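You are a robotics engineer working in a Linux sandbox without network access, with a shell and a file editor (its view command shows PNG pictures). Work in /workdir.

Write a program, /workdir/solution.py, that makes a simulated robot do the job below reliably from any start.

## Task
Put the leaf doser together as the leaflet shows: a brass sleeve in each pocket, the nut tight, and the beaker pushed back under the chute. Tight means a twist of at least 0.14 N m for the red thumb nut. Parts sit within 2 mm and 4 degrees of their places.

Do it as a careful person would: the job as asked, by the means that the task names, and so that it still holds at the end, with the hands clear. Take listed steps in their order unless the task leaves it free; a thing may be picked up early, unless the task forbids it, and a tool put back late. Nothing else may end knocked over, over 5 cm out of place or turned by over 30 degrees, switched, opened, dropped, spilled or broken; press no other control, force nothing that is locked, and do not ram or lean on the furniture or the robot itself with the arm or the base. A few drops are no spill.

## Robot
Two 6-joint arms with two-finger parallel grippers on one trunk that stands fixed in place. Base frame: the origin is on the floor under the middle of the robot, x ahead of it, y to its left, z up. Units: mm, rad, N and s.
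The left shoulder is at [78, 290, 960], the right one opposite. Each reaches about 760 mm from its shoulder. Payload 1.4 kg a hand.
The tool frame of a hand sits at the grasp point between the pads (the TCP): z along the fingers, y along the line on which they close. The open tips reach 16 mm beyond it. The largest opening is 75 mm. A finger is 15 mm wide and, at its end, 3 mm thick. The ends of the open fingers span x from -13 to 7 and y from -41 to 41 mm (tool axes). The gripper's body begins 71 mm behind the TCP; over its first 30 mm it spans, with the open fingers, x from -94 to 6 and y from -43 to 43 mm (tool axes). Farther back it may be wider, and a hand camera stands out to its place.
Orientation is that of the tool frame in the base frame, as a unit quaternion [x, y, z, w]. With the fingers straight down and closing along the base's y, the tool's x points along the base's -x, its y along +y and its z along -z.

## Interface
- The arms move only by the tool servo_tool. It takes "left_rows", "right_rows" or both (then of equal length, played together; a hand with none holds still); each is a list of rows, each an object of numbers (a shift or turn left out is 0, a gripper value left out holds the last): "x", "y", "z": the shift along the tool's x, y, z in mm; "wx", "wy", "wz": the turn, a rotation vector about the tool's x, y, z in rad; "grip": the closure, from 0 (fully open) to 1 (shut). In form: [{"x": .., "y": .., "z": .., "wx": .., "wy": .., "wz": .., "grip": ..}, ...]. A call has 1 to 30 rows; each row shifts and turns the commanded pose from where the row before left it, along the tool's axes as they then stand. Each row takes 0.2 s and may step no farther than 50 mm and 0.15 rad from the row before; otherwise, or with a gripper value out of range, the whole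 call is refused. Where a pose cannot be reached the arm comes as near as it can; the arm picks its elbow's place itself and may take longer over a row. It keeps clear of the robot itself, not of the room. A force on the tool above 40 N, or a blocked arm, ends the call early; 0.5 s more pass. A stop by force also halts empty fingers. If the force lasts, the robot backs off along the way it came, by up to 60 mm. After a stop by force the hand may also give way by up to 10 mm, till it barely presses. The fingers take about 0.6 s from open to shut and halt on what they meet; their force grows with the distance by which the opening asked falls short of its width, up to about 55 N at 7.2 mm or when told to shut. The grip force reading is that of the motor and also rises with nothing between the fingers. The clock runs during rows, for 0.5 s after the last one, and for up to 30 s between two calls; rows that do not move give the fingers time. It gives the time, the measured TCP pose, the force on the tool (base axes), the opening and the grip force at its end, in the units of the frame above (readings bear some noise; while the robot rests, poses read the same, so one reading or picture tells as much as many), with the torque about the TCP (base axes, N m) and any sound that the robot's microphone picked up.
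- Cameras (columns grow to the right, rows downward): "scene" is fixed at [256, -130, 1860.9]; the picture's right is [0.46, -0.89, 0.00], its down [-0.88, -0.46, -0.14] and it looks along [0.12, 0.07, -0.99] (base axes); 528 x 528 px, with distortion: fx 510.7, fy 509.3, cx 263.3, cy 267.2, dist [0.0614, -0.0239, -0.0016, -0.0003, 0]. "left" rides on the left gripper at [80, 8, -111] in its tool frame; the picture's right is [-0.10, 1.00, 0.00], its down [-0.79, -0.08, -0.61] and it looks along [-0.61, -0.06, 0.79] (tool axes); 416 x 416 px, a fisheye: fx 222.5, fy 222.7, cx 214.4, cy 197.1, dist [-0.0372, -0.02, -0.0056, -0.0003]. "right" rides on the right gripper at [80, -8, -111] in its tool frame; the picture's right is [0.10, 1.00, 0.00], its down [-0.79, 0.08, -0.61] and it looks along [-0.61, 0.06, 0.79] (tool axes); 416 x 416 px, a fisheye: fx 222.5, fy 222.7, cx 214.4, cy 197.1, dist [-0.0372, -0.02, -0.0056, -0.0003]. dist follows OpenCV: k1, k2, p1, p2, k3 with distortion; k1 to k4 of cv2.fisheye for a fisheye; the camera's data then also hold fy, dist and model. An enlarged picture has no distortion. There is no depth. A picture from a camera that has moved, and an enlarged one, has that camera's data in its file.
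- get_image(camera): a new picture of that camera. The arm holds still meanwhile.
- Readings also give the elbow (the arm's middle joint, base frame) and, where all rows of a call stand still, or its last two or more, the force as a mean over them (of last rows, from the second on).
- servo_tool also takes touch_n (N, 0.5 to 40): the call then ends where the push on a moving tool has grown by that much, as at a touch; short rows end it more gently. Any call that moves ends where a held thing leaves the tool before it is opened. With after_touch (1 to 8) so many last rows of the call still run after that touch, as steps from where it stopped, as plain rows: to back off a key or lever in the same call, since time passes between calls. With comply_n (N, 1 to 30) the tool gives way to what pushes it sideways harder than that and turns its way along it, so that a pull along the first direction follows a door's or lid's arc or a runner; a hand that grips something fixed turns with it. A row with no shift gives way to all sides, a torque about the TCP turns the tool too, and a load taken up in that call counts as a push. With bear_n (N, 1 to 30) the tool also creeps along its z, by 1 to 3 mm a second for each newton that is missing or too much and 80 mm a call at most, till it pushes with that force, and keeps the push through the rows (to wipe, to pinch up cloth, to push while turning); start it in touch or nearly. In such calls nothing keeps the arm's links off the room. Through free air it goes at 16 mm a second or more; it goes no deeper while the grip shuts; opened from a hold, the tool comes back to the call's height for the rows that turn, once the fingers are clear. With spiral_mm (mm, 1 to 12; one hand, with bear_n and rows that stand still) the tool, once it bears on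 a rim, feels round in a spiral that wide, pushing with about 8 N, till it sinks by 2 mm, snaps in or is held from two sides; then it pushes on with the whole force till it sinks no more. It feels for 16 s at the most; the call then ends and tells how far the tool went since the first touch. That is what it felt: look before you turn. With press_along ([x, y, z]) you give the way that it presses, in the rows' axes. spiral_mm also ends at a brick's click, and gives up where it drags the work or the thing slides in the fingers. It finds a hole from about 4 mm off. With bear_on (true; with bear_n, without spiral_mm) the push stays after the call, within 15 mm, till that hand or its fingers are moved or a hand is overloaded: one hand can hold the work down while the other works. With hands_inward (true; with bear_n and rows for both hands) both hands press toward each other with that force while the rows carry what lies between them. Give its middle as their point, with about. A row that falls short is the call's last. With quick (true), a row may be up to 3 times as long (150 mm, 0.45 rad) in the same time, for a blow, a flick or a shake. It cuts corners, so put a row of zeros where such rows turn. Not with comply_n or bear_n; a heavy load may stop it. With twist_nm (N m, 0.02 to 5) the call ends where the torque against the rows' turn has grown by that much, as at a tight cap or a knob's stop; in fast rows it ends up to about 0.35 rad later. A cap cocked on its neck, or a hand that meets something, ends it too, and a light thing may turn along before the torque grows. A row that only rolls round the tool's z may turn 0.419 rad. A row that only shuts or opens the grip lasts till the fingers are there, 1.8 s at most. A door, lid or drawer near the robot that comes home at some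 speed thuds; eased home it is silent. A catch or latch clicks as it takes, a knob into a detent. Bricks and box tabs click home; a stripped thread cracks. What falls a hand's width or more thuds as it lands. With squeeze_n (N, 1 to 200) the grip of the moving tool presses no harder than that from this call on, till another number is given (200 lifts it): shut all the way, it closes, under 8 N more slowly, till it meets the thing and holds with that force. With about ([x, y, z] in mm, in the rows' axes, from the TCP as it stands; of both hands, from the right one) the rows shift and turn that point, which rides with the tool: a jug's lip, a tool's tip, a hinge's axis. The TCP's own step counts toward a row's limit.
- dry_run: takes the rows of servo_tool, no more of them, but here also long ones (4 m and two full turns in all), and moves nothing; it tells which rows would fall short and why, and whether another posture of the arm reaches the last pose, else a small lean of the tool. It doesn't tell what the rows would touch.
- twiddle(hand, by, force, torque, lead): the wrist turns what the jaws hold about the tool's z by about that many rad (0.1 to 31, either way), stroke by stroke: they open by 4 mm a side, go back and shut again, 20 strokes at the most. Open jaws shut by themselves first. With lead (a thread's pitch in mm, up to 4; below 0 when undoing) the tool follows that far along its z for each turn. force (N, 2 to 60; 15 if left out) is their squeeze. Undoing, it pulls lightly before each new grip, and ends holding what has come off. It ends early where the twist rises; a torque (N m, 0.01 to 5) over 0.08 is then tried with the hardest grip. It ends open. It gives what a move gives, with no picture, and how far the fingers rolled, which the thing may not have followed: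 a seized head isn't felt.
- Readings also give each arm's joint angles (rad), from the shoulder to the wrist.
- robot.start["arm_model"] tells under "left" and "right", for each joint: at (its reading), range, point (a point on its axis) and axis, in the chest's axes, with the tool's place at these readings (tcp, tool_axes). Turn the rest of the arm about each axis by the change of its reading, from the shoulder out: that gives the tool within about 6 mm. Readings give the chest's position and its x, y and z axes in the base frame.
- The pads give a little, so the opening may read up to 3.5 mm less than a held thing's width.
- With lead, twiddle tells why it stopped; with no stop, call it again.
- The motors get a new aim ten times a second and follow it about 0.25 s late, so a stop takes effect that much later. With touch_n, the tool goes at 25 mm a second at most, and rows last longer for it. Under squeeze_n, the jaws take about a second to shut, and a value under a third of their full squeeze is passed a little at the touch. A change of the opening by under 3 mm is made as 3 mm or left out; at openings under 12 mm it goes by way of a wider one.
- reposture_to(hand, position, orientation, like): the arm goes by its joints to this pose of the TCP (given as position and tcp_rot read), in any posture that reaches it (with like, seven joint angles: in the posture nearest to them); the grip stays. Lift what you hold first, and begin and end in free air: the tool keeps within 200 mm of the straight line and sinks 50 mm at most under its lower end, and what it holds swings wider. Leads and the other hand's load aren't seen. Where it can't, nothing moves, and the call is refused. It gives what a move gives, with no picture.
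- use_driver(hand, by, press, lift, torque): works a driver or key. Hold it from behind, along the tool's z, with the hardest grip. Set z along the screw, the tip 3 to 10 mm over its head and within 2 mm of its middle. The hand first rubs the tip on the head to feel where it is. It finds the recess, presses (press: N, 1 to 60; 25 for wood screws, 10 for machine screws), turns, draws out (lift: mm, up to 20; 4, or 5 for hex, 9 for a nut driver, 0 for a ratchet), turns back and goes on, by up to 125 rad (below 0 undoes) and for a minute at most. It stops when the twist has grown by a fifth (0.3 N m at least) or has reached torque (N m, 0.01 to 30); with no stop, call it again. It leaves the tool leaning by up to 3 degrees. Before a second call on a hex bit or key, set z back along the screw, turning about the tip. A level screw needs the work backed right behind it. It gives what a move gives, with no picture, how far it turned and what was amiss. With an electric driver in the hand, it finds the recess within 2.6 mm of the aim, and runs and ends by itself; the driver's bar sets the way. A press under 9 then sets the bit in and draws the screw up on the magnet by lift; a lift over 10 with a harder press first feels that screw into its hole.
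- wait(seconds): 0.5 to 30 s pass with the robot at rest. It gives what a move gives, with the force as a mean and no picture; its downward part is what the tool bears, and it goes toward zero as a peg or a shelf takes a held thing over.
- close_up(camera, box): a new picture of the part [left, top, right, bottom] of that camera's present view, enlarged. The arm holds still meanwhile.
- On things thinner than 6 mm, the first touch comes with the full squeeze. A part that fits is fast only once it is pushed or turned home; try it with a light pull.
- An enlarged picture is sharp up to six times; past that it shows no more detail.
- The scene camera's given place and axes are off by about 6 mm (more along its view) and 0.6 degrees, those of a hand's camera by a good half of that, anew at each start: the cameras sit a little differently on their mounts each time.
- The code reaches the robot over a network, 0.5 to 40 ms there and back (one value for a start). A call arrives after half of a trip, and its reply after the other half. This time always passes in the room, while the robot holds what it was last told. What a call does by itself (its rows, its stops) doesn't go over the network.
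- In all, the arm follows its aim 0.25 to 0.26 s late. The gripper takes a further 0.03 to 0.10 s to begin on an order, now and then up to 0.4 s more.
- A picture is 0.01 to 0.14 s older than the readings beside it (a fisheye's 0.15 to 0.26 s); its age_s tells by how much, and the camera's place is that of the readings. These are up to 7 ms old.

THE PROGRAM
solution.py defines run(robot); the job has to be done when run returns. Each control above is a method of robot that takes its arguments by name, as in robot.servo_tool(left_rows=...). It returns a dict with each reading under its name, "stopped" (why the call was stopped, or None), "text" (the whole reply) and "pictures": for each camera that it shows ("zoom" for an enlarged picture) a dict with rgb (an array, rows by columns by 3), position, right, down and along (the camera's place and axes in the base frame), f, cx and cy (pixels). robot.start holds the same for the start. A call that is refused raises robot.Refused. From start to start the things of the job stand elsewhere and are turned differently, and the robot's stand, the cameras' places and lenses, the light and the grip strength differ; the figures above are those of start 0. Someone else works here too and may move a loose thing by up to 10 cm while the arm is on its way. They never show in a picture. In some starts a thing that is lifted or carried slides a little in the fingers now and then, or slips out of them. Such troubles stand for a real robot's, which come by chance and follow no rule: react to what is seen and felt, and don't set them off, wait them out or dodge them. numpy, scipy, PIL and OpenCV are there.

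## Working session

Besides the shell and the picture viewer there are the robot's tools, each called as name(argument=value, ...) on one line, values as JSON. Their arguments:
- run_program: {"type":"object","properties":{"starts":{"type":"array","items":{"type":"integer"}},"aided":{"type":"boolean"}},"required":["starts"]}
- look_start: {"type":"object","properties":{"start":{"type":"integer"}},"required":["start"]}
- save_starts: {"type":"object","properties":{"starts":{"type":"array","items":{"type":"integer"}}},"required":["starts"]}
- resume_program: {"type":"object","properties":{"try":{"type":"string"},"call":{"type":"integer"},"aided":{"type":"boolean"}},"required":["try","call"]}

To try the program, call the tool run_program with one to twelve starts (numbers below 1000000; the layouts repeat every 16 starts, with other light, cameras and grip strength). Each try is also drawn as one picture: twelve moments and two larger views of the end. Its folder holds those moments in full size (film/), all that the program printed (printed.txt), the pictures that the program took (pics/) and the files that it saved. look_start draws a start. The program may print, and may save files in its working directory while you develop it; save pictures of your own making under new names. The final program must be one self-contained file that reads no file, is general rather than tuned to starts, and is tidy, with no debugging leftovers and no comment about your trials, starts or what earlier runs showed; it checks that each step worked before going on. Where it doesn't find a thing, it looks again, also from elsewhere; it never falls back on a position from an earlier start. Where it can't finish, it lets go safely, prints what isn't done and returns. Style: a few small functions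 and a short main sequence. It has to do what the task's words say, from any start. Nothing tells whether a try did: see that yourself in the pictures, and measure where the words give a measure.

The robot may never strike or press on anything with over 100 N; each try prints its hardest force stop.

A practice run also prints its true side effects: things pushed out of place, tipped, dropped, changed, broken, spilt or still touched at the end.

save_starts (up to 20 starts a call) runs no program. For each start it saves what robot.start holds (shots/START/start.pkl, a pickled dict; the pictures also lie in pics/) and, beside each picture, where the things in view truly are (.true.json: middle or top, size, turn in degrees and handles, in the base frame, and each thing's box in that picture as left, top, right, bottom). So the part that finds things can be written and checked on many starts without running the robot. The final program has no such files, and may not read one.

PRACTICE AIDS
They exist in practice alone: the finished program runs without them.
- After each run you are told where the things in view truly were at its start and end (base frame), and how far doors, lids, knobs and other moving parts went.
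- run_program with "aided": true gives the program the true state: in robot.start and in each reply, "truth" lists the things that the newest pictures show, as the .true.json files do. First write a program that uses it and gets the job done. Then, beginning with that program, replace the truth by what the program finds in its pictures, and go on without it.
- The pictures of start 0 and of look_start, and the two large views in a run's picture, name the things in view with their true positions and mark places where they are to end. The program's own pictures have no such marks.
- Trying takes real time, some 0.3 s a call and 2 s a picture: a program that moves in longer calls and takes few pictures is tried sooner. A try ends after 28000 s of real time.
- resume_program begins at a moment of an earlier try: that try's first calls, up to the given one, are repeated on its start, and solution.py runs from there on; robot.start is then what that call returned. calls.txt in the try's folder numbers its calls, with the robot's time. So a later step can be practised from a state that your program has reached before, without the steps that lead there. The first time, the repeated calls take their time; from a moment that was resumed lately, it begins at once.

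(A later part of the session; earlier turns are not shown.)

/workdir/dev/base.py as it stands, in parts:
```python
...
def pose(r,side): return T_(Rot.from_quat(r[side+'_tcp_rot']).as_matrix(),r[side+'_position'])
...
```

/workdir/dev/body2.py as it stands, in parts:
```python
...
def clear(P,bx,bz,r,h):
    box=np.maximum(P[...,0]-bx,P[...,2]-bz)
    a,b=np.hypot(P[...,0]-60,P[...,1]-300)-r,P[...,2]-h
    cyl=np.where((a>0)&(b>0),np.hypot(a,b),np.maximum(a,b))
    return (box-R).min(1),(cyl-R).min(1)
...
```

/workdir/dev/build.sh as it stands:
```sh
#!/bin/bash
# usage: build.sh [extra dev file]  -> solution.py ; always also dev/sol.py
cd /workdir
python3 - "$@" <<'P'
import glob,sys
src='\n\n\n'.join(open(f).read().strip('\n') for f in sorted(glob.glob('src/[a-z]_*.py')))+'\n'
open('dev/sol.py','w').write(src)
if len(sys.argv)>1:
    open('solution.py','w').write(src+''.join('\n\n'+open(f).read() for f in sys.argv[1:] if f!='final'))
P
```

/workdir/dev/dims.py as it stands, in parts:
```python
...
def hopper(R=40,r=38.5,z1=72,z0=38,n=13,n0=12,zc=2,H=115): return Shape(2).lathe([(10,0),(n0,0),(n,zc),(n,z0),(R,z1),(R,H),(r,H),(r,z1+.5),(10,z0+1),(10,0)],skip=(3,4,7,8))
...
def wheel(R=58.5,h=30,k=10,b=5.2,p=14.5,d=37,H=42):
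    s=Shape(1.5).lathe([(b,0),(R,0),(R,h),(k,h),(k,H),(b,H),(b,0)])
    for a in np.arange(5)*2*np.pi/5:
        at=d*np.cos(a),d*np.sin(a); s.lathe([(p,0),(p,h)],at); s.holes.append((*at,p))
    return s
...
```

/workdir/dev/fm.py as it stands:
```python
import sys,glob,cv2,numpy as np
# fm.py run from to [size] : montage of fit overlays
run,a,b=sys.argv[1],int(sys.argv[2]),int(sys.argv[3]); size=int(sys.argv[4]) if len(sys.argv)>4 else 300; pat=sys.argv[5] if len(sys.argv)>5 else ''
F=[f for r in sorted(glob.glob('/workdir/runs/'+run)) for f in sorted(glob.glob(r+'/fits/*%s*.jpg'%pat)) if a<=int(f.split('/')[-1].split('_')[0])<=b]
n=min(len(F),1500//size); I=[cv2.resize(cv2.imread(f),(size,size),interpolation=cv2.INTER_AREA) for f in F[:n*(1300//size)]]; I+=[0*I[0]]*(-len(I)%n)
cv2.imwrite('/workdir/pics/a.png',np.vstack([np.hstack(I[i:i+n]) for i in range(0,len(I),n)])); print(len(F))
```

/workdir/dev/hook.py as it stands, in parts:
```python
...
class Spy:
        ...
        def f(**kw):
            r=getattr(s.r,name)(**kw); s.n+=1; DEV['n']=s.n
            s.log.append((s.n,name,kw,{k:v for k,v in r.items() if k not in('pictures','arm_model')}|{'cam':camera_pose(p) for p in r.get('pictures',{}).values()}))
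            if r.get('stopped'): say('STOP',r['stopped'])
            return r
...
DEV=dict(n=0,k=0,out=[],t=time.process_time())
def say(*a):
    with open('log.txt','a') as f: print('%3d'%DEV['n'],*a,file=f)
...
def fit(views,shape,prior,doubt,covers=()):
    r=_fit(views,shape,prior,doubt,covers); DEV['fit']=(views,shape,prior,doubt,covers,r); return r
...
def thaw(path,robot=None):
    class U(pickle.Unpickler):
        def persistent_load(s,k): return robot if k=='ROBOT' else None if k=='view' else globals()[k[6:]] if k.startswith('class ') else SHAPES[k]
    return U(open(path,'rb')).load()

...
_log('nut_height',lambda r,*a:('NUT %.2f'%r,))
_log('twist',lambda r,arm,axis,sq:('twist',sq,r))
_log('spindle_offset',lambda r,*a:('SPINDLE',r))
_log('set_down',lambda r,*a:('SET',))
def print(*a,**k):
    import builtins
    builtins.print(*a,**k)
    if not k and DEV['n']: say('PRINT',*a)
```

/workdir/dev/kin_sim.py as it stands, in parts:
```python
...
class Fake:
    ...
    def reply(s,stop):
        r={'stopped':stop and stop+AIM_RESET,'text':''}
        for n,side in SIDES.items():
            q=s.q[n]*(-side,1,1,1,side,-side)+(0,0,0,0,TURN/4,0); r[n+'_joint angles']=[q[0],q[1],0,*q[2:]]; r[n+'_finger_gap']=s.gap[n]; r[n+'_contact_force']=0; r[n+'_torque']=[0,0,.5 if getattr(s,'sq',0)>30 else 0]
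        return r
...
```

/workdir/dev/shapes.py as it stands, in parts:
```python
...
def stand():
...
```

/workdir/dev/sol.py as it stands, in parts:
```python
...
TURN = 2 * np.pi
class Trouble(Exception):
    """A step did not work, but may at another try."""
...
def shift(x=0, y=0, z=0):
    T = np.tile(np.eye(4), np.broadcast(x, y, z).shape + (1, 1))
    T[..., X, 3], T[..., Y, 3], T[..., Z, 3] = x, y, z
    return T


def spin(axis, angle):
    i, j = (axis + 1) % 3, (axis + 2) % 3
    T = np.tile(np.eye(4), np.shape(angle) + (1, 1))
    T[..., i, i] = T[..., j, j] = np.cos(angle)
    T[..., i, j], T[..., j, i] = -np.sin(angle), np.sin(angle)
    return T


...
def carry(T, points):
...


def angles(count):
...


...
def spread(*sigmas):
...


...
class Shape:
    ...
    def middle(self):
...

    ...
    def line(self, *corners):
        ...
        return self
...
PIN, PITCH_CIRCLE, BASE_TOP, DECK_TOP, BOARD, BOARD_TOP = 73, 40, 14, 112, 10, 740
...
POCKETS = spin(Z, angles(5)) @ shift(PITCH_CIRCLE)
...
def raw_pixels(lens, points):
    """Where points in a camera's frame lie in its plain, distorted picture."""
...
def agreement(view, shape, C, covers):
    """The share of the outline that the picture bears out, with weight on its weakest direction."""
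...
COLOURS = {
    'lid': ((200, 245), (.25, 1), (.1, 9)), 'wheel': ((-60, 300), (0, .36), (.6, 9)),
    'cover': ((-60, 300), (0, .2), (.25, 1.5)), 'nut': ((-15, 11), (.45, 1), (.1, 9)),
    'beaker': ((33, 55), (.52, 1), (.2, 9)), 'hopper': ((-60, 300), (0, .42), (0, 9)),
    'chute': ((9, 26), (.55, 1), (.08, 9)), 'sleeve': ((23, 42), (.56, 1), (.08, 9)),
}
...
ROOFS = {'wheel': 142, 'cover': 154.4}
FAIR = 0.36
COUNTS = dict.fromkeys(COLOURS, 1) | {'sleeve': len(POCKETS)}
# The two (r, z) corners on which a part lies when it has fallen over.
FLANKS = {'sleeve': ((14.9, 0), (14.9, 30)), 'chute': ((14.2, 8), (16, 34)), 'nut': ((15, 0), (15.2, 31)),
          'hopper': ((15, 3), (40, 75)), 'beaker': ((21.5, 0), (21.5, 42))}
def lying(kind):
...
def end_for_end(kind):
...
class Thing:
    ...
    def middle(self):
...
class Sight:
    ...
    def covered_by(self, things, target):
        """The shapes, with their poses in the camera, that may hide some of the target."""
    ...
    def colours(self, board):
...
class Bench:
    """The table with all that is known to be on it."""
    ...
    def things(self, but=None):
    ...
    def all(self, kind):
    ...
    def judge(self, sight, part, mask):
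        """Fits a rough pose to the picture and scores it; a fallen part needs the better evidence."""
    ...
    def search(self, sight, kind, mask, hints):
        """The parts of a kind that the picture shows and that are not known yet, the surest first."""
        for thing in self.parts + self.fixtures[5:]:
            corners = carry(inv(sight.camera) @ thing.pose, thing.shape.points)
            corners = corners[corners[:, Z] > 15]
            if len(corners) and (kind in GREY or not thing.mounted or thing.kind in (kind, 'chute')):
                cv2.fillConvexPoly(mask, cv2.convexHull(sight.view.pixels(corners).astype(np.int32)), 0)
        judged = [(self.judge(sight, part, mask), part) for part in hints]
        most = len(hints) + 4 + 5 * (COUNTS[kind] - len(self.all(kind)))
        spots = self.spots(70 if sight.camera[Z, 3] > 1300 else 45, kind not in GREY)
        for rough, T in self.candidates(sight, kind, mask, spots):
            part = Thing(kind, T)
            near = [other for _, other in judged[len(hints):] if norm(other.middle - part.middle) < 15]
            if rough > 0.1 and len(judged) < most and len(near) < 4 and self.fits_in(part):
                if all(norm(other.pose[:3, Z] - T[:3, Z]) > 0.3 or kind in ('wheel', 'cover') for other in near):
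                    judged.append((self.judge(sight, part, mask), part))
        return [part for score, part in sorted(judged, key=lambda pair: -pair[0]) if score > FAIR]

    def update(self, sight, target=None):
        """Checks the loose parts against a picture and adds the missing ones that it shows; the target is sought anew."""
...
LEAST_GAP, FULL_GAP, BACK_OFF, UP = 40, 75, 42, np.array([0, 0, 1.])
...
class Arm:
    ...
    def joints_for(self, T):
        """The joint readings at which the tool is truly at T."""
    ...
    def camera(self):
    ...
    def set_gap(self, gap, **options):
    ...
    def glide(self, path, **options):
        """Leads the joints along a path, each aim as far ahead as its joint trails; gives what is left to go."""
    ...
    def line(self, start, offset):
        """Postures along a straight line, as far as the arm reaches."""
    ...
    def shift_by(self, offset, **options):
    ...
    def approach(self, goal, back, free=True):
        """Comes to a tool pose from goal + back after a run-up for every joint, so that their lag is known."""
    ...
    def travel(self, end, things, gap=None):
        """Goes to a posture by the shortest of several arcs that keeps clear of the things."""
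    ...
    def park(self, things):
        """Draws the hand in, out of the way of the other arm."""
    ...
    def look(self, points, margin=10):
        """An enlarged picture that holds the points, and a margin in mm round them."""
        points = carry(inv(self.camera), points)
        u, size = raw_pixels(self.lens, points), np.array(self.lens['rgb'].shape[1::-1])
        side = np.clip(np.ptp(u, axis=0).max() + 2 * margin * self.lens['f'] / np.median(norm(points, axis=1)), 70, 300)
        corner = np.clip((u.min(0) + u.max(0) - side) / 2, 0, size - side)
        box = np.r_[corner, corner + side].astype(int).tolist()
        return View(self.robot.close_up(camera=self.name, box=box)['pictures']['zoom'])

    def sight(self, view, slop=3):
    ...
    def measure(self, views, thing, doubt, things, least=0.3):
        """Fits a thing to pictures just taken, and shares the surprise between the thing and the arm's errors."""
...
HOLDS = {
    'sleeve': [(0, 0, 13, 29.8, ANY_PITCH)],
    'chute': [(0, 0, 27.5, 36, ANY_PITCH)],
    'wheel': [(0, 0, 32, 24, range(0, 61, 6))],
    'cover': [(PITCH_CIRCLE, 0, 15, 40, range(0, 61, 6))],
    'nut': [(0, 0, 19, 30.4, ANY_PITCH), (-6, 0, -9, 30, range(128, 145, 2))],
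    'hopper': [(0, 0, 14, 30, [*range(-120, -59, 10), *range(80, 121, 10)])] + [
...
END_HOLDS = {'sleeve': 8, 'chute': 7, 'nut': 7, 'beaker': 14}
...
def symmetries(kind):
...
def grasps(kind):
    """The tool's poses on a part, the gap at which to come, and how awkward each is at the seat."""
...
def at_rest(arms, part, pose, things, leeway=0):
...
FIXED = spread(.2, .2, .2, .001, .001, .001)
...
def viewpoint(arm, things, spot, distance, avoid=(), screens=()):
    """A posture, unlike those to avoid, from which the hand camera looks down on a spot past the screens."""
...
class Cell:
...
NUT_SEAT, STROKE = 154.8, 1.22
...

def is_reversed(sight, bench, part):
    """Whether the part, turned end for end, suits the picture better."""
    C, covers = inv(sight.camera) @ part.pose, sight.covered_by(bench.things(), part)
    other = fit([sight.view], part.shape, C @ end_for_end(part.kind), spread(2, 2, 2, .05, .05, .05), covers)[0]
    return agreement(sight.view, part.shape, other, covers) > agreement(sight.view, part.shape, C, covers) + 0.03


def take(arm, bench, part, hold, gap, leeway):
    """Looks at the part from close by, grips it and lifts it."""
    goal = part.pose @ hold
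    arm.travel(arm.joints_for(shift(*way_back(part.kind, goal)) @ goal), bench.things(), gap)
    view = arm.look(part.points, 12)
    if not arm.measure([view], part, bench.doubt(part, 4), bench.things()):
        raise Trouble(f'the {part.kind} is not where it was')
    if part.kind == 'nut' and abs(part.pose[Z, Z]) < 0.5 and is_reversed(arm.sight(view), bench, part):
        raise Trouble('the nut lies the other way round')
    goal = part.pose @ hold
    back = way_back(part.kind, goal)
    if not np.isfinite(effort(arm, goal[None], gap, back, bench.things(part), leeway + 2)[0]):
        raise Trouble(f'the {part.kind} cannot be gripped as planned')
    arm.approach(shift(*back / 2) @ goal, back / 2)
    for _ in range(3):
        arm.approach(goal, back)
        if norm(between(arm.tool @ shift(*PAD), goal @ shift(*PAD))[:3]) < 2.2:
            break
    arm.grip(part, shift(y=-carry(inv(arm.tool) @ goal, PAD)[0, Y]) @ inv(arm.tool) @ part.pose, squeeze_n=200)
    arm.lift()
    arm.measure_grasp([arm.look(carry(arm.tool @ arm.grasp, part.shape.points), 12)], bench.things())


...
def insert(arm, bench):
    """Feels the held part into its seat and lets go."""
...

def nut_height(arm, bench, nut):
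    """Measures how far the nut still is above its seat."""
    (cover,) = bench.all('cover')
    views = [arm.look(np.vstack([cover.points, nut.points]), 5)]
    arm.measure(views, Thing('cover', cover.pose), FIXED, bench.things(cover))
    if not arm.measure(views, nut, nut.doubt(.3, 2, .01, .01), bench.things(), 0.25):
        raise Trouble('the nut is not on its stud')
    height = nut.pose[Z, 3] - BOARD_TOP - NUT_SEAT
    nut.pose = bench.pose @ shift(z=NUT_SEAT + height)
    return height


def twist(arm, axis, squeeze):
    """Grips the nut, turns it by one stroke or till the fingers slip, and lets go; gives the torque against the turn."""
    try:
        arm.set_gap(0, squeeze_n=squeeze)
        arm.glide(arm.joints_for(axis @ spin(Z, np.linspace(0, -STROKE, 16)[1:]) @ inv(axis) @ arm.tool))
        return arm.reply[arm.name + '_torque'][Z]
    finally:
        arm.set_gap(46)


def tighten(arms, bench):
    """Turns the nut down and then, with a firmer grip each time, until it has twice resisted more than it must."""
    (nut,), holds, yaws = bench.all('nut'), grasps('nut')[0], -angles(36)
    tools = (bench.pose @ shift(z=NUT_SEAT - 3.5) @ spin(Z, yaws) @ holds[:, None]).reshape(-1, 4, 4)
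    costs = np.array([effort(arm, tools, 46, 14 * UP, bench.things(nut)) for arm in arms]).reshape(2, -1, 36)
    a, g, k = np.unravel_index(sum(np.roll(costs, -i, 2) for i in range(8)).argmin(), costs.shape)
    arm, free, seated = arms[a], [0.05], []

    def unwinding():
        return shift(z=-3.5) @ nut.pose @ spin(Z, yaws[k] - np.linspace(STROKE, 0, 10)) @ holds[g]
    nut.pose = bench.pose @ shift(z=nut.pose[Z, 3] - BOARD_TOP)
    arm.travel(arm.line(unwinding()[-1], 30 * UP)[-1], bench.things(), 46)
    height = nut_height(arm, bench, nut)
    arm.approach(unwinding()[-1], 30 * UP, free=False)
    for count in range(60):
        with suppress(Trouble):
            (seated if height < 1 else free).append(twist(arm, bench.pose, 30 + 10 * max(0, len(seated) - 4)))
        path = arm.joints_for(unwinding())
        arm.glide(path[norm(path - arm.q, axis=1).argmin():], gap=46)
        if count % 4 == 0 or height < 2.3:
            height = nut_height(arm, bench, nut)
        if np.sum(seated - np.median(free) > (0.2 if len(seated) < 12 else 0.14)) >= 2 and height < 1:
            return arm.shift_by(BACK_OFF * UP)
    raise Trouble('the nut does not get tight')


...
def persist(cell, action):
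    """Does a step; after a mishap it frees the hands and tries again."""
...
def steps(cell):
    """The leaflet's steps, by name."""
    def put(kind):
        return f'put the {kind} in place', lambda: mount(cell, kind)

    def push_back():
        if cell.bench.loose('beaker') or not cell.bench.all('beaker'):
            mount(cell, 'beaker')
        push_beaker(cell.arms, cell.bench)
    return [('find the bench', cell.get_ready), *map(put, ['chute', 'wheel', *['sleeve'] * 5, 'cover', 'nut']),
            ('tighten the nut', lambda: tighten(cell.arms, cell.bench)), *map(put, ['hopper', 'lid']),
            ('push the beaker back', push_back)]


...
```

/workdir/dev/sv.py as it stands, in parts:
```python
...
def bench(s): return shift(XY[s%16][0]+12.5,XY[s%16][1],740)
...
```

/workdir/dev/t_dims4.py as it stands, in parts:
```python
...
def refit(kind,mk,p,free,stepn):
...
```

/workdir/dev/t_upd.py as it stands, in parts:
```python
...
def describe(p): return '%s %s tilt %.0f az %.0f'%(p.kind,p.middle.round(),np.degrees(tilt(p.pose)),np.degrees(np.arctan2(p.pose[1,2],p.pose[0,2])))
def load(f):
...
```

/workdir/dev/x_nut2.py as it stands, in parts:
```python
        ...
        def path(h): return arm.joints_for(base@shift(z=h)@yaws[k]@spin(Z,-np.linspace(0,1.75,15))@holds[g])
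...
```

```bash
cd /workdir; export OMP_NUM_THREADS=1; cat > dev/t_hint.py <<'E'
import sys,glob,pickle,re
from multiprocessing import Pool
__name__='x'; exec(open('/workdir/dev/t_upd.py').read())
_j=Bench.judge; LOG=[]
def j(self,sight,part,mask):
    r=_j(self,sight,part,mask); LOG.append((r,part)); return r
Bench.judge=j
def one(f):
    s,b,t=load(f); LOG.clear()
    if t is None or t.kind not in FLANKS: return
    b.parts=[p for p in b.parts if p is not t]
    hsv=s.colours(b.board); mask=cv2.inRange(hsv,*np.array(COLOURS[t.kind],np.float32).T.copy())/np.float32(255)
    b.search(s,t.kind,mask,[Thing(t.kind,t.pose)])
    h=LOG[0]; near=[x for x in LOG[1:] if norm(x[1].middle-t.middle)<30]
    if not near: return
    best=max(near,key=lambda x:x[0]); ray=t.middle-s.camera[:3,3]
    differs=abs(best[1].pose[:3,2]@h[1].pose[:3,2])<.9 if t.kind=='sleeve' else best[1].pose[:3,2]@h[1].pose[:3,2]<.9
    if best[0]>h[0] and (differs or norm(best[1].middle-h[1].middle)>5):
        return '%s %s elev %.0f | was %s | hint %.2f %s | best %.2f %s'%(f.split('/')[3],f.split('/')[-1][:3],np.degrees(np.arcsin(-ray[2]/norm(ray))),describe(t),h[0],h[1].middle.round(),best[0],describe(best[1]))
F=sorted(glob.glob('/workdir/runs/03[589]_*/fits/*update.pkl')); print(len(F))
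import types; m=types.ModuleType('x'); m.one=one; sys.modules['x']=m
with Pool(8) as p:
    for r in p.imap(one,F):
        if r: print(r,flush=True)
E
nproc; timeout 560 python3 dev/t_hint.py
```

```text
1
340
035_start122 248 elev 22 | was nut [ 761. -348.  745.] tilt 89 az 8 | hint 0.47 [ 759. -351.  745.] | best 0.49 nut [ 764. -354.  745.] tilt 90 az 5
038_start130 085 elev 64 | was sleeve [338. 527. 745.] tilt 90 az 135 | hint 0.06 [337. 524. 744.] | best 0.63 sleeve [339. 516. 744.] tilt 90 az 164
038_start138 039 elev 31 | was nut [ 766. -365.  745.] tilt 89 az 9 | hint 0.51 [ 764. -363.  745.] | best 0.54 nut [ 769. -359.  745.] tilt 89 az 10
038_start140 073 elev 58 | was chute [408. 489. 745.] tilt 86 az -75 | hint 0.09 [405. 491. 747.] | best 0.56 chute [405. 509. 746.] tilt 84 az -106
038_start140 088 elev 56 | was chute [408. 459. 745.] tilt 86 az -60 | hint 0.19 [411. 456. 747.] | best 0.49 chute [417. 459. 746.] tilt 84 az -32
039_start108 060 elev 84 | was chute [331. 332. 749.] tilt 0 az 0 | hint 0.05 [331. 334. 749.] | best 0.43 chute [348. 352. 748.] tilt 91 az 163
039_start108 209 elev 33 | was sleeve [708. 430. 744.] tilt 90 az -166 | hint 0.44 [711. 430. 744.] | best 0.48 sleeve [712. 430. 745.] tilt 0 az 14
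039_start138 091 elev 61 | was sleeve [512. 170. 755.] tilt 0 az -168 | hint 0.46 [511. 169. 755.] | best 0.50 sleeve [505. 167. 758.] tilt 15 az -5
039_start138 198 elev 80 | was sleeve [495. 346. 745.] tilt 0 az 0 | hint 0.19 [495. 345. 745.] | best 0.27 sleeve [499. 342. 745.] tilt 0 az -133
039_start138 280 elev 23 | was nut [ 766. -365.  745.] tilt 89 az 9 | hint 0.48 [ 766. -368.  745.] | best 0.54 nut [ 756. -373.  745.] tilt 89 az -170
039_start138 383 elev 21 | was nut [ 765. -365.  745.] tilt 90 az 9 | hint 0.46 [ 766. -366.  745.] | best 0.49 nut [ 776. -372.  745.] tilt 89 az 9
039_start138 424 elev 18 | was nut [ 765. -365.  745.] tilt 90 az 8 | hint 0.36 [ 765. -362.  745.] | best 0.52 nut [ 759. -362.  745.] tilt 88 az -168
039_start138 476 elev 34 | was nut [ 765. -365.  745.] tilt 89 az 8 | hint 0.52 [ 771. -363.  745.] | best 0.57 nut [ 771. -363.  745.] tilt 88 az -172
039_start138 482 elev 35 | was nut [ 773. -369.  745.] tilt 89 az -171 | hint 0.53 [ 772. -366.  745.] | best 0.56 nut [ 774. -366.  745.] tilt 90 az 8
039_start144 213 elev 33 | was sleeve [607. 238. 744.] tilt 90 az 165 | hint 0.33 [604. 236. 744.] | best 0.38 sleeve [601. 237. 745.] tilt 0 az 54
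039_start144 218 elev 59 | was sleeve [601. 237. 745.] tilt 0 az 53 | hint 0.37 [602. 239. 745.] | best 0.45 sleeve [602. 239. 744.] tilt 89 az 164
039_start144 223 elev 55 | was sleeve [602. 239. 744.] tilt 91 az -15 | hint 0.44 [602. 238. 744.] | best 0.55 sleeve [600. 240. 750.] tilt 26 az -13
039_start149 090 elev 69 | was sleeve [459. 205. 755.] tilt 0 az -159 | hint 0.44 [455. 206. 756.] | best 0.44 sleeve [457. 207. 760.] tilt 26 az -152
039_start154 276 elev 22 | was nut [ 762. -351.  745.] tilt 90 az 8 | hint 0.47 [ 760. -357.  745.] | best 0.52 nut [ 773. -366.  745.] tilt 89 az 8
039_start154 279 elev 23 | was nut [ 773. -366.  745.] tilt 89 az 8 | hint 0.51 [ 766. -357.  745.] | best 0.53 nut [ 774. -350.  745.] tilt 89 az 8
039_start154 285 elev 36 | was nut [ 760. -357.  745.] tilt 89 az -170 | hint 0.50 [ 761. -357.  745.] | best 0.50 nut [ 763. -356.  745.] tilt 89 az 9
039_start154 313 elev 72 | was nut [ 493. -480.  745.] tilt 90 az -60 | hint 0.10 [ 495. -480.  745.] | best 0.35 nut [ 501. -478.  745.] tilt 89 az -61
039_start155 411 elev 44 | was hopper [ 664. -305.  761.] tilt 72 az 0 | hint 0.41 [ 655. -305.  768.] | best 0.41 hopper [ 671. -309.  761.] tilt 72 az -1
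```

```bash
cd /workdir; export OMP_NUM_THREADS=1; cat > dev/t_env3.py <<'E'
import sys; a=sys.argv[1:]
exec(open('/workdir/dev/sol.py').read()); exec(open('/workdir/dev/hook.py').read())
cell,done=thaw('/workdir/runs/035_start116/state163.pkl'); B=cell.bench; arm=cell.arms[0]; arm.errors[:]=0; things=[B.table]; kind='nut'
base=list(HOLDS['nut'])
for extra in ([],[(6,0,20,30.4,range(46,60,2))],[(-6,0,20,30.4,range(46,60,2))],[(-6,0,20,30.4,range(36,54,2))],[(6,0,20,30.4,range(36,54,2))],[(-4,0,21,30.4,range(36,54,2))],[(-6,0,22,30.4,range(36,54,2))]):
    HOLDS['nut']=base+extra
    R=[spin(Z,t)@lying(kind) for t in angles(16)[5:9]]
    out=[]
    for T in R:
        lo,hi=660,760
        while hi-lo>2:
            d=(lo+hi)/2; P=shift(60+d,300,730)@T
            if np.isfinite(at_rest([arm],Thing(kind,P),P,things,1.8)[0].min()): lo=d
            else: hi=d
        out.append(int(lo))
    print(extra,out,flush=True)
E
timeout 500 python3 dev/t_env3.py
```

```text
[] [702, 678, 706, 708]
[(6, 0, 20, 30.4, range(46, 60, 2))] [702, 678, 706, 708]
[(-6, 0, 20, 30.4, range(46, 60, 2))] [702, 678, 706, 708]
[(-6, 0, 20, 30.4, range(36, 54, 2))] [702, 678, 706, 708]
[(6, 0, 20, 30.4, range(36, 54, 2))] [702, 678, 706, 708]
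[(-4, 0, 21, 30.4, range(36, 54, 2))] [702, 678, 706, 708]
[(-6, 0, 22, 30.4, range(36, 54, 2))] [702, 678, 706, 708]
```

```bash
cd /workdir; export OMP_NUM_THREADS=1; cat > dev/t_env4.py <<'E'
import sys; a=sys.argv[1:]
exec(open('/workdir/dev/sol.py').read()); exec(open('/workdir/dev/hook.py').read())
cell,done=thaw('/workdir/runs/035_start116/state163.pkl'); B=cell.bench; arm=cell.arms[0]; arm.errors[:]=0; things=[B.table]; kind='nut'
def reach(T):
    lo,hi=600,760
    while hi-lo>2:
        d=(lo+hi)/2; P=shift(60+d,300,730)@T
        if np.isfinite(at_rest([arm],Thing(kind,P),P,things,1.8)[0].min()): lo=d
        else: hi=d
    return int(lo)
T=spin(Z,np.pi)@lying(kind)
for x,foot in product((0,-6,-9),(12,16,19,22)):
    out=[]
    for p in range(26,52,4):
        HOLDS['nut']=[(x,0,foot,30.4,[p])]; E=dict(END_HOLDS); END_HOLDS.clear(); out.append(reach(T)); END_HOLDS.update(E)
    print(x,foot,out,flush=True)
E
timeout 550 python3 dev/t_env4.py
```

```text
0 12 [600, 600, 600, 600, 600, 600, 600]
0 16 [600, 600, 600, 600, 600, 600, 600]
0 19 [600, 600, 600, 600, 600, 600, 600]
0 22 [600, 600, 600, 600, 600, 600, 600]
-6 12 [600, 600, 600, 600, 600, 600, 600]
-6 16 [600, 600, 600, 600, 600, 600, 600]
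-6 19 [600, 600, 600, 600, 600, 600, 600]
-6 22 [600, 600, 600, 600, 600, 600, 600]
-9 12 [600, 600, 600, 600, 600, 600, 600]
-9 16 [600, 600, 600, 600, 600, 600, 600]
-9 19 [600, 600, 600, 600, 600, 600, 600]
-9 22 [600, 600, 600, 600, 600, 600, 600]
```

```bash
cd /workdir; export OMP_NUM_THREADS=1; sed -i 's/product((0,-6,-9),(12,16,19,22))/product((0,6,9),(14,19,22))/; s/range(26,52,4)/range(-28,-52,-4)/' dev/t_env4.py; timeout 550 python3 dev/t_env4.py
```

```text
0 14 [600, 600, 600, 702, 688, 673]
0 19 [600, 600, 600, 707, 693, 678]
0 22 [600, 600, 600, 711, 696, 681]
6 14 [600, 600, 715, 702, 687, 672]
6 19 [600, 600, 720, 707, 692, 677]
6 22 [600, 600, 723, 710, 696, 680]
9 14 [600, 722, 716, 702, 687, 672]
9 19 [600, 727, 721, 707, 692, 677]
9 22 [600, 731, 723, 710, 696, 680]
```

```bash
cd /workdir; python3 - <<'E'
import sys; sys.path.insert(0,'dev'); from ed import sub
sub('e','''        """An enlarged picture that holds the points, and a margin in mm round them."""
        points = carry(inv(self.camera), points)
        u, size = raw_pixels(self.lens, points), np.array(self.lens['rgb'].shape[1::-1])
        side = np.clip(np.ptp(u, axis=0).max() + 2 * margin * self.lens['f'] / np.median(norm(points, axis=1)), 70, 300)
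        corner = np.clip((u.min(0) + u.max(0) - side) / 2, 0, size - side)
        box = np.r_[corner, corner + side].astype(int).tolist()
''','''        """An enlarged picture that holds the points and a margin in mm round them, short of the fisheye's rim."""
        points = carry(inv(self.camera), points)
        u, size = raw_pixels(self.lens, points), np.array(self.lens['rgb'].shape[1::-1])
        half = np.clip(np.ptp(u, axis=0).max() / 2 + margin * self.lens['f'] / np.median(norm(points, axis=1)), 35, 150)
        centre, rim = raw_pixels(self.lens, np.array([(0, 0, 1), (1.8, 0, 1)]))
        off = np.clip((u.min(0) + u.max(0)) / 2, half, size - half) - centre
        while norm(abs(off) + half) > norm(rim - centre):
            off, half = 0.98 * off, 0.99 * half
        box = np.r_[centre + off - half, centre + off + half].astype(int).tolist()
''')
sub('d','''        judged = [(self.judge(sight, part, mask), part) for part in hints]''','''        judged = [(self.judge(sight, part, mask) + HINT_BONUS, part) for part in hints]''')
sub('d','FAIR = 0.36\n','FAIR, HINT_BONUS = 0.36, 0.07\n')
sub('f',"(-6, 0, -9, 30, range(128, 145, 2))],","(-6, 0, -9, 30, range(128, 145, 2)), (6, 0, 20, 30.4, (-38, -36, -34))],")
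sub('h','''def is_reversed(sight, bench, part):
    """Whether the part, turned end for end, suits the picture better."""
    C, covers = inv(sight.camera) @ part.pose, sight.covered_by(bench.things(), part)
    other = fit([sight.view], part.shape, C @ end_for_end(part.kind), spread(2, 2, 2, .05, .05, .05), covers)[0]
    return agreement(sight.view, part.shape, other, covers) > agreement(sight.view, part.shape, C, covers) + 0.03
''','''def refit(sight, bench, part, change):
    """Fits a part to the picture from a changed pose; gives how well it suits then, and the pose."""
    C, covers = inv(sight.camera) @ part.pose @ change, sight.covered_by(bench.things(), part)
    C = fit([sight.view], part.shape, C, spread(2, 2, 2, .05, .05, .05), covers)[0]
    return agreement(sight.view, part.shape, C, covers), sight.camera @ C
''')
sub('h','''    if part.kind == 'nut' and abs(part.pose[Z, Z]) < 0.5 and is_reversed(arm.sight(view), bench, part):
        raise Trouble('the nut lies the other way round')
''','''    if part.kind == 'nut' and abs(part.pose[Z, Z]) < 0.5:
        same, other = (refit(arm.sight(view), bench, part, change) for change in (np.eye(4), end_for_end('nut')))
        if other[0] > same[0] + 0.03:
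            part.pose = other[1]
            raise Trouble('the nut lies the other way round')
''')
sub('h','''def twist(arm, axis, squeeze):
    """Grips the nut, turns it by one stroke or till the fingers slip, and lets go; gives the torque against the turn."""
    try:
        arm.set_gap(0, squeeze_n=squeeze)
        arm.glide(arm.joints_for(axis @ spin(Z, np.linspace(0, -STROKE, 16)[1:]) @ inv(axis) @ arm.tool))
        return arm.reply[arm.name + '_torque'][Z]
    finally:
        arm.set_gap(46)


''','')
sub('h','''def nut_height(arm, bench, nut):''','''def twist(arm, axis, angle, squeeze):
    """Grips a round part, turns it by the angle or till the fingers slip, and lets go; gives the torque at the end."""
    try:
        arm.set_gap(0, squeeze_n=squeeze)
        arm.glide(arm.joints_for(axis @ spin(Z, np.linspace(0, angle, 16)[1:]) @ inv(axis) @ arm.tool))
        return arm.reply[arm.name + '_torque'][Z]
    finally:
        arm.set_gap(46)


def wheel_error(arm, bench, wheel):
    """Looks down on the wheel; gives how far its nearest pocket is turned from the place under the hopper."""
    arm.travel(viewpoint(arm, bench.things(), wheel.middle, 240), bench.things(), FULL_GAP)
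    view = arm.look(wheel.points, 40)
    arm.measure([view], bench.stand, FIXED, bench.things())
    score, pose = max((refit(arm.sight(view), bench, wheel, turn) for turn in spin(Z, angles(45)[:9] - 4 * TURN / 45)),
                      key=lambda pair: pair[0])
    if score < 0.3:
        raise Trouble('the wheel is not to be made out')
    yaw = np.arctan2(*(inv(bench.pose) @ pose)[[Y, X], X])
    wheel.pose = bench.pose @ shift(z=DECK_TOP) @ spin(Z, yaw)
    for sleeve in bench.all('sleeve'):
        sleeve.pose = wheel.pose @ sleeve.seat if sleeve.mounted else sleeve.pose
    return (yaw + TURN / 10) % (TURN / 5) - TURN / 10


def align_wheel(arms, bench):
    """Turns the wheel by its hub until a pocket lies where the hopper will stand."""
    (wheel,), (holds, _, awkward) = bench.all('wheel'), grasps('wheel')
    for _ in range(4):
        costs, which = at_rest(arms, wheel, wheel.pose, bench.things(wheel))
        a, g = np.unravel_index((costs + awkward).argmin(), costs.shape)
        arm, error = arms[a], wheel_error(arms[a], bench, wheel)
        if abs(error) < 0.03:
            return
        goal = wheel.pose @ symmetries('wheel')[which[a, g]] @ holds[g]
        arm.travel(arm.line(goal, BACK_OFF * UP)[-1], bench.things(), 46)
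        arm.measure([arm.look(wheel.points)], Thing('wheel', wheel.pose), FIXED, bench.things(wheel))
        arm.approach(goal, BACK_OFF * UP)
        twist(arm, bench.pose, -error, 20)
        arm.shift_by(BACK_OFF * UP)
    raise Trouble('the wheel does not stay as it is turned')


def nut_height(arm, bench, nut):''')
sub('h',"twist(arm, bench.pose, 30 + 10","twist(arm, bench.pose, -STROKE, 30 + 10")
sub('i','''    return [('find the bench', cell.get_ready), *map(put, ['chute', 'wheel', *['sleeve'] * 5, 'cover', 'nut']),
            ('tighten the nut', lambda: tighten(cell.arms, cell.bench)), *map(put, ['hopper', 'lid']),
            ('push the beaker back', push_back)]''','''    align = 'turn a pocket to the place under the hopper', lambda: align_wheel(cell.arms, cell.bench)
    return [('find the bench', cell.get_ready), put('chute'), put('wheel'), align, *[put('sleeve')] * len(POCKETS), align,
            put('cover'), put('nut'), ('tighten the nut', lambda: tighten(cell.arms, cell.bench)),
            put('hopper'), put('lid'), ('push the beaker back', push_back)]''')
E
sed -i "s/lambda r,arm,axis,sq:('twist',sq,r)/lambda r,arm,axis,an,sq:('twist','%.2f'%an,sq,r)/" dev/hook.py
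sed -i "s/^_log('spindle_offset'/_log('wheel_error',lambda r,*a:('WHEEL %.1f'%np.degrees(r),))\n_log('refit',lambda r,s,b,p,c:('  fit refit %.2f %.1f'%(r[0],np.degrees(np.arctan2(r[1][1,0],r[1][0,0]))),))\n_log('spindle_offset'/" dev/hook.py
grep -n '=====' runs/039_start154/log.txt
```

```text
1:  0 ===== find the bench 0 1
11: 37 ===== put the chute in place 1 74
34: 62 ===== put the wheel in place 2 86
102:113 ===== put the sleeve in place 3 107
127:135 ===== put the sleeve in place 4 119
151:156 ===== put the sleeve in place 5 129
177:178 ===== put the sleeve in place 6 139
203:201 ===== put the sleeve in place 7 147
238:236 ===== put the cover in place 8 167
272:274 ===== put the nut in place 9 211
329:367 ===== tighten the nut 10 278
421:521 ===== put the hopper in place 11 294
457:558 ===== put the lid in place 12 317
481:578 ===== push the beaker back 13 325
```

```bash
cd /workdir; cat > dev/x_wheel.py <<'E'
def run(robot):
    robot=Spy(robot); cfg=eval(open('/workdir/dev/cfg.txt').read())
    DEV['n']=robot.n=cfg['call']; folder='/workdir/runs/'+cfg['run']
    robot.start=pickle.load(open(folder+'/start.pkl','rb')); cell,done=thaw(folder+'/state%d.pkl'%cfg['call'],robot)
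    align=lambda: align_wheel(cell.arms,cell.bench)
    persist(cell,align)
    for off in cfg['offs']:
        say('== disturb',off); keep=wheel_error; seq=iter([-off,0])
        globals()['wheel_error']=lambda *a:next(seq); align(); globals()['wheel_error']=keep
        persist(cell,align)
    for arm in cell.arms: arm.park(cell.bench.things())
E
echo "dict(run='039_start154',call=113,offs=[.55,-.3])" > dev/cfg.txt; dev/build.sh dev/hook.py dev/x_wheel.py; python3 -c "exec(open('dev/sol.py').read())"
```

```text
(no output)
```

resume_program(try="039_start154", call=113)

```text
start 154: the program ran to its end; ended at 495 s after 61 calls; force stops 0; side effects: none; picture: runs/040_start154/film.png
truly, at the start (base frame, mm): copper chute middle [500.0, 113.0, 759.0], turned 172.0 degrees; dosing wheel middle [691.0, 175.0, 761.0], turned -51.0 degrees; brass dosing sleeve middle [511.0, 174.0, 755.0], turned 148.0 degrees; brass dosing sleeve middle [542.0, 224.0, 755.0], turned -7.0 degrees; brass dosing sleeve middle [618.0, 346.0, 745.0], turned 142.0 degrees; brass dosing sleeve middle [525.0, 356.0, 745.0], turned 64.0 degrees; brass dosing sleeve middle [549.0, 275.0, 755.0], turned -94.0 degrees; wheel cover middle [647.0, -231.0, 754.0], turned -98.0 degrees; steel hopper middle [665.0, -350.0, 797.0], turned -90.0 degrees; hopper lid middle [511.0, -403.0, 754.0], turned 68.0 degrees; catch beaker middle [521.0, -260.0, 761.0], turned -90.0 degrees; red thumb nut middle [764.0, -360.0, 745.0], turned -82.0 degrees; doser stand middle [605.0, -60.0, 824.0], turned -90.0 degrees
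truly, at the end (base frame, mm): copper chute middle [577.0, -60.0, 832.0], turned 153.0 degrees; dosing wheel middle [617.0, -59.0, 873.0], turned -19.0 degrees; brass dosing sleeve middle [511.0, 174.0, 755.0], turned 148.0 degrees; brass dosing sleeve middle [542.0, 224.0, 755.0], turned -7.0 degrees; brass dosing sleeve middle [618.0, 346.0, 745.0], turned 142.0 degrees; brass dosing sleeve middle [525.0, 356.0, 745.0], turned 64.0 degrees; brass dosing sleeve middle [549.0, 275.0, 755.0], turned -94.0 degrees; wheel cover middle [648.0, -232.0, 754.0], turned -98.0 degrees; steel hopper middle [665.0, -350.0, 797.0], turned -90.0 degrees; hopper lid middle [511.0, -403.0, 754.0], turned 68.0 degrees; catch beaker middle [521.0, -260.0, 761.0], turned -90.0 degrees; red thumb nut middle [764.0, -360.0, 745.0], turned -82.0 degrees
```

```bash
cd /workdir; cut -c1-150 runs/040_start154/log.txt | grep -v ' app '| awk '/refit/{printf "%s/%s ",$4,$5; next} {print}'; python3 dev/fm.py 040_start154 0 999 300
```

```text
118   fit r stand 0.49 [ 0.5  0.6 -0.5  0.2 -0.   0.1] sd [4.4 3.4 4.2 0.3 0.7 0.4] -> [0.6 0.7 0.5 0.1 0.1 0.2]
0.47/-104.0 0.43/-96.5 0.42/-88.7 0.41/-80.3 0.56/-64.7 0.61/-61.7 0.61/-60.0 0.52/-56.0 0.43/-37.1 118 WHEEL 12.2
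120   fit r wheel 0.51 [ 1.3 -0.7  0.4 -0.1  0.1 -0.3] sd [1.8 1.7 2.4 0.3 0.3 0.3] -> [0.2 0.5 0.2 0.1 0.2 0.3]
124 twist -0.21 20 0.07
127   fit r stand 0.61 [-0.3 -3.  -1.1 -0.3  0.1  0. ] sd [4.2 2.9 3.  0.4 0.6 0.4] -> [0.7 0.3 0.7 0.1 0.2 0.2]
0.32/-93.0 0.60/-72.8 0.61/-72.5 0.62/-72.2 0.61/-71.9 0.32/-51.8 0.34/-44.5 0.31/-36.8 0.35/-27.8 127 WHEEL -0.0
127 == disturb 0.55
129   fit r wheel 0.55 [-2.3  0.1 -0.  -0.   0.2 -0.1] sd [1.1 2.  2.2 0.4 0.2 0.3] -> [0.2 0.5 0.2 0.2 0.2 0.2]
133 twist 0.55 20 -0.1
136   fit r stand 0.62 [ 1.3  0.4  2.4 -0.  -0.3  0.2] sd [3.5 3.2 3.6 0.4 0.5 0.4] -> [0.7 0.4 0.5 0.1 0.1 0.2]
0.37/-104.1 0.38/-93.0 0.37/-89.6 0.37/-77.8 0.38/-74.0 0.36/-64.6 0.62/-47.9 0.63/-47.5 0.62/-47.0 136 WHEEL 24.7
138   fit r wheel 0.64 [ 1.2 -0.9 -1.2 -0.1 -0.  -0.1] sd [1.5 1.4 2.2 0.3 0.3 0.3] -> [0.2 0.5 0.3 0.1 0.2 0.3]
142 twist -0.43 20 0.1
145   fit r stand 0.48 [-1.9  3.   0.2  0.1  0.3  0.4] sd [2.6 3.9 3.  0.6 0.5 0.5] -> [0.5 0.3 0.9 0.2 0.2 0.2]
0.66/-72.6 0.66/-72.4 0.66/-72.2 0.34/-56.1 0.34/-45.4 0.33/-39.8 0.36/-28.4 0.35/-27.0 0.33/-17.0 145 WHEEL 0.0
145 == disturb -0.3
147   fit r wheel 0.58 [ 3.7 -0.2 -0.4 -0.1 -0.1 -0.5] sd [1.8 1.5 1.8 0.3 0.4 0.4] -> [0.2 0.6 0.2 0.2 0.2 0.3]
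151 twist -0.30 20 0.06
154   fit r stand 0.55 [ 1.6  0.5  0.9  0.1 -0.2  0.1] sd [4.2 3.3 3.  0.4 0.5 0.4] -> [0.6 0.4 0.8 0.1 0.1 0.2]
0.64/-90.5 0.64/-90.2 0.65/-89.9 0.66/-89.6 0.34/-71.4 0.37/-62.5 0.34/-57.4 0.36/-46.2 0.36/-44.0 154 WHEEL -17.4
156   fit r wheel 0.58 [-1.7 -1.9 -2.4 -0.3  0.   0. ] sd [1.6 1.6 2.  0.3 0.3 0.3] -> [0.2 0.5 0.3 0.2 0.2 0.3]
160 twist 0.30 20 -0.1
163   fit r stand 0.58 [ 2.6 -2.2  1.1 -0.1 -0.3 -0.2] sd [3.1 2.4 2.8 0.4 0.5 0.4] -> [0.6 0.5 0.6 0.2 0.2 0.3]
0.40/-119.9 0.40/-116.2 0.39/-104.3 0.40/-101.8 0.62/-76.3 0.64/-75.8 0.64/-75.3 0.63/-74.8 0.38/-58.0 163 WHEEL -3.6
165   fit r wheel 0.59 [-4.  -1.3  0.1 -0.1  0.2  0.2] sd [1.5 1.4 1.5 0.3 0.3 0.4] -> [0.3 0.4 0.2 0.1 0.2 0.3]
169 twist 0.06 20 -0.06
172   fit r stand 0.62 [ 2.  -0.8  1.5 -0.1 -0.3  0.1] sd [3.2 3.2 3.3 0.4 0.4 0.4] -> [0.6 0.3 0.6 0.1 0.1 0.2]
0.35/-108.2 0.38/-100.3 0.34/-93.1 0.66/-73.1 0.67/-72.9 0.67/-72.6 0.37/-60.6 0.35/-51.7 0.37/-44.5 172 WHEEL -0.4
13
```

View /workdir/pics/a.png

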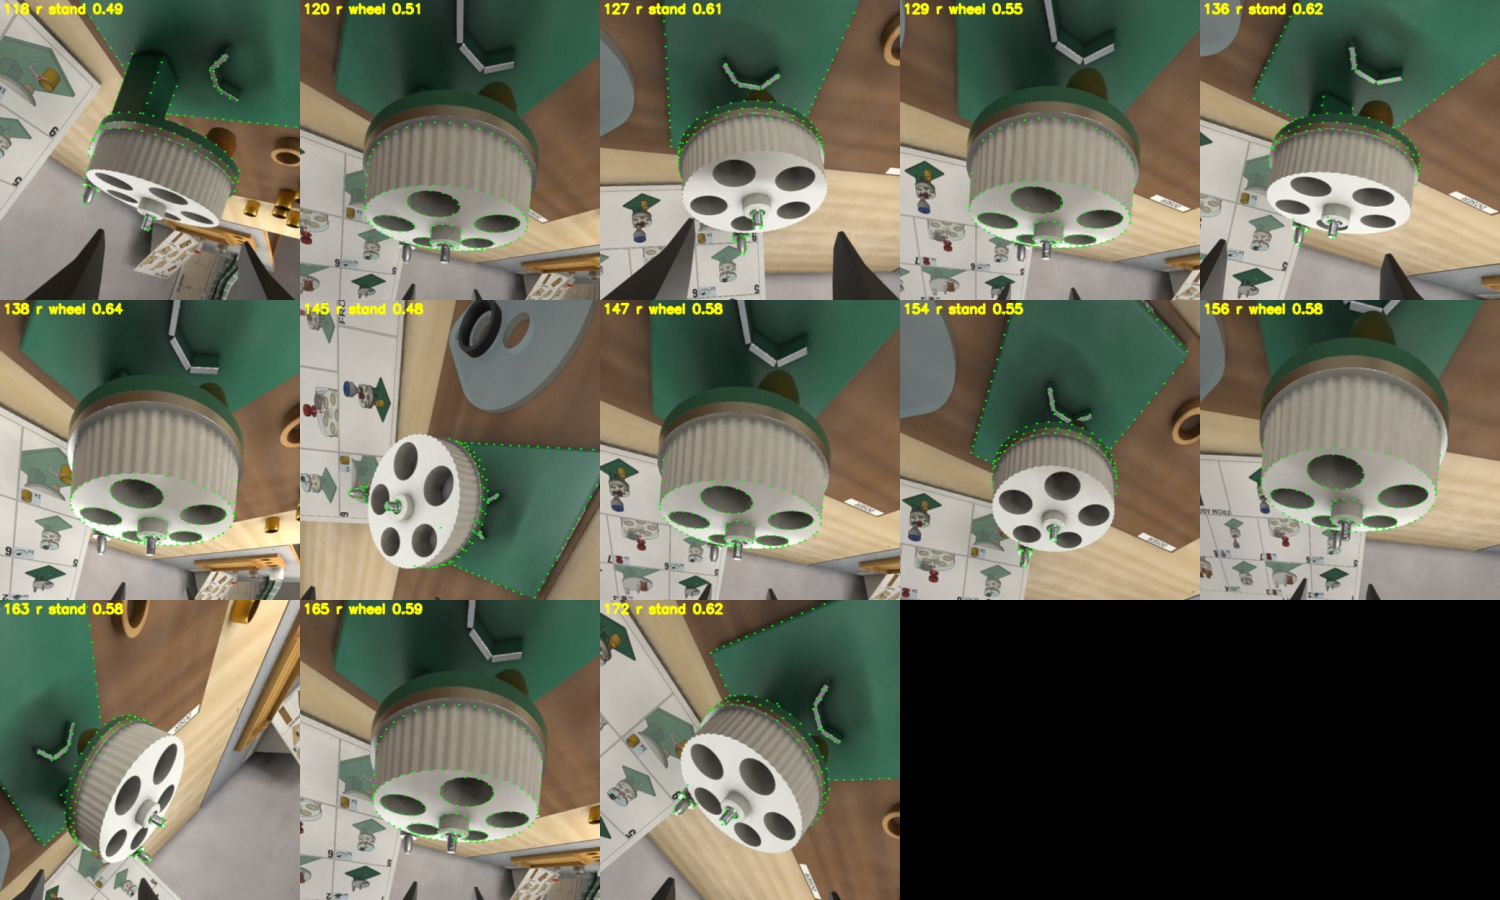

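```bash
cd /workdir; echo "dict(run='',call=0,until=99)" > dev/cfg.txt; dev/build.sh dev/hook.py dev/x_job.py
```

```text
(no output)
```

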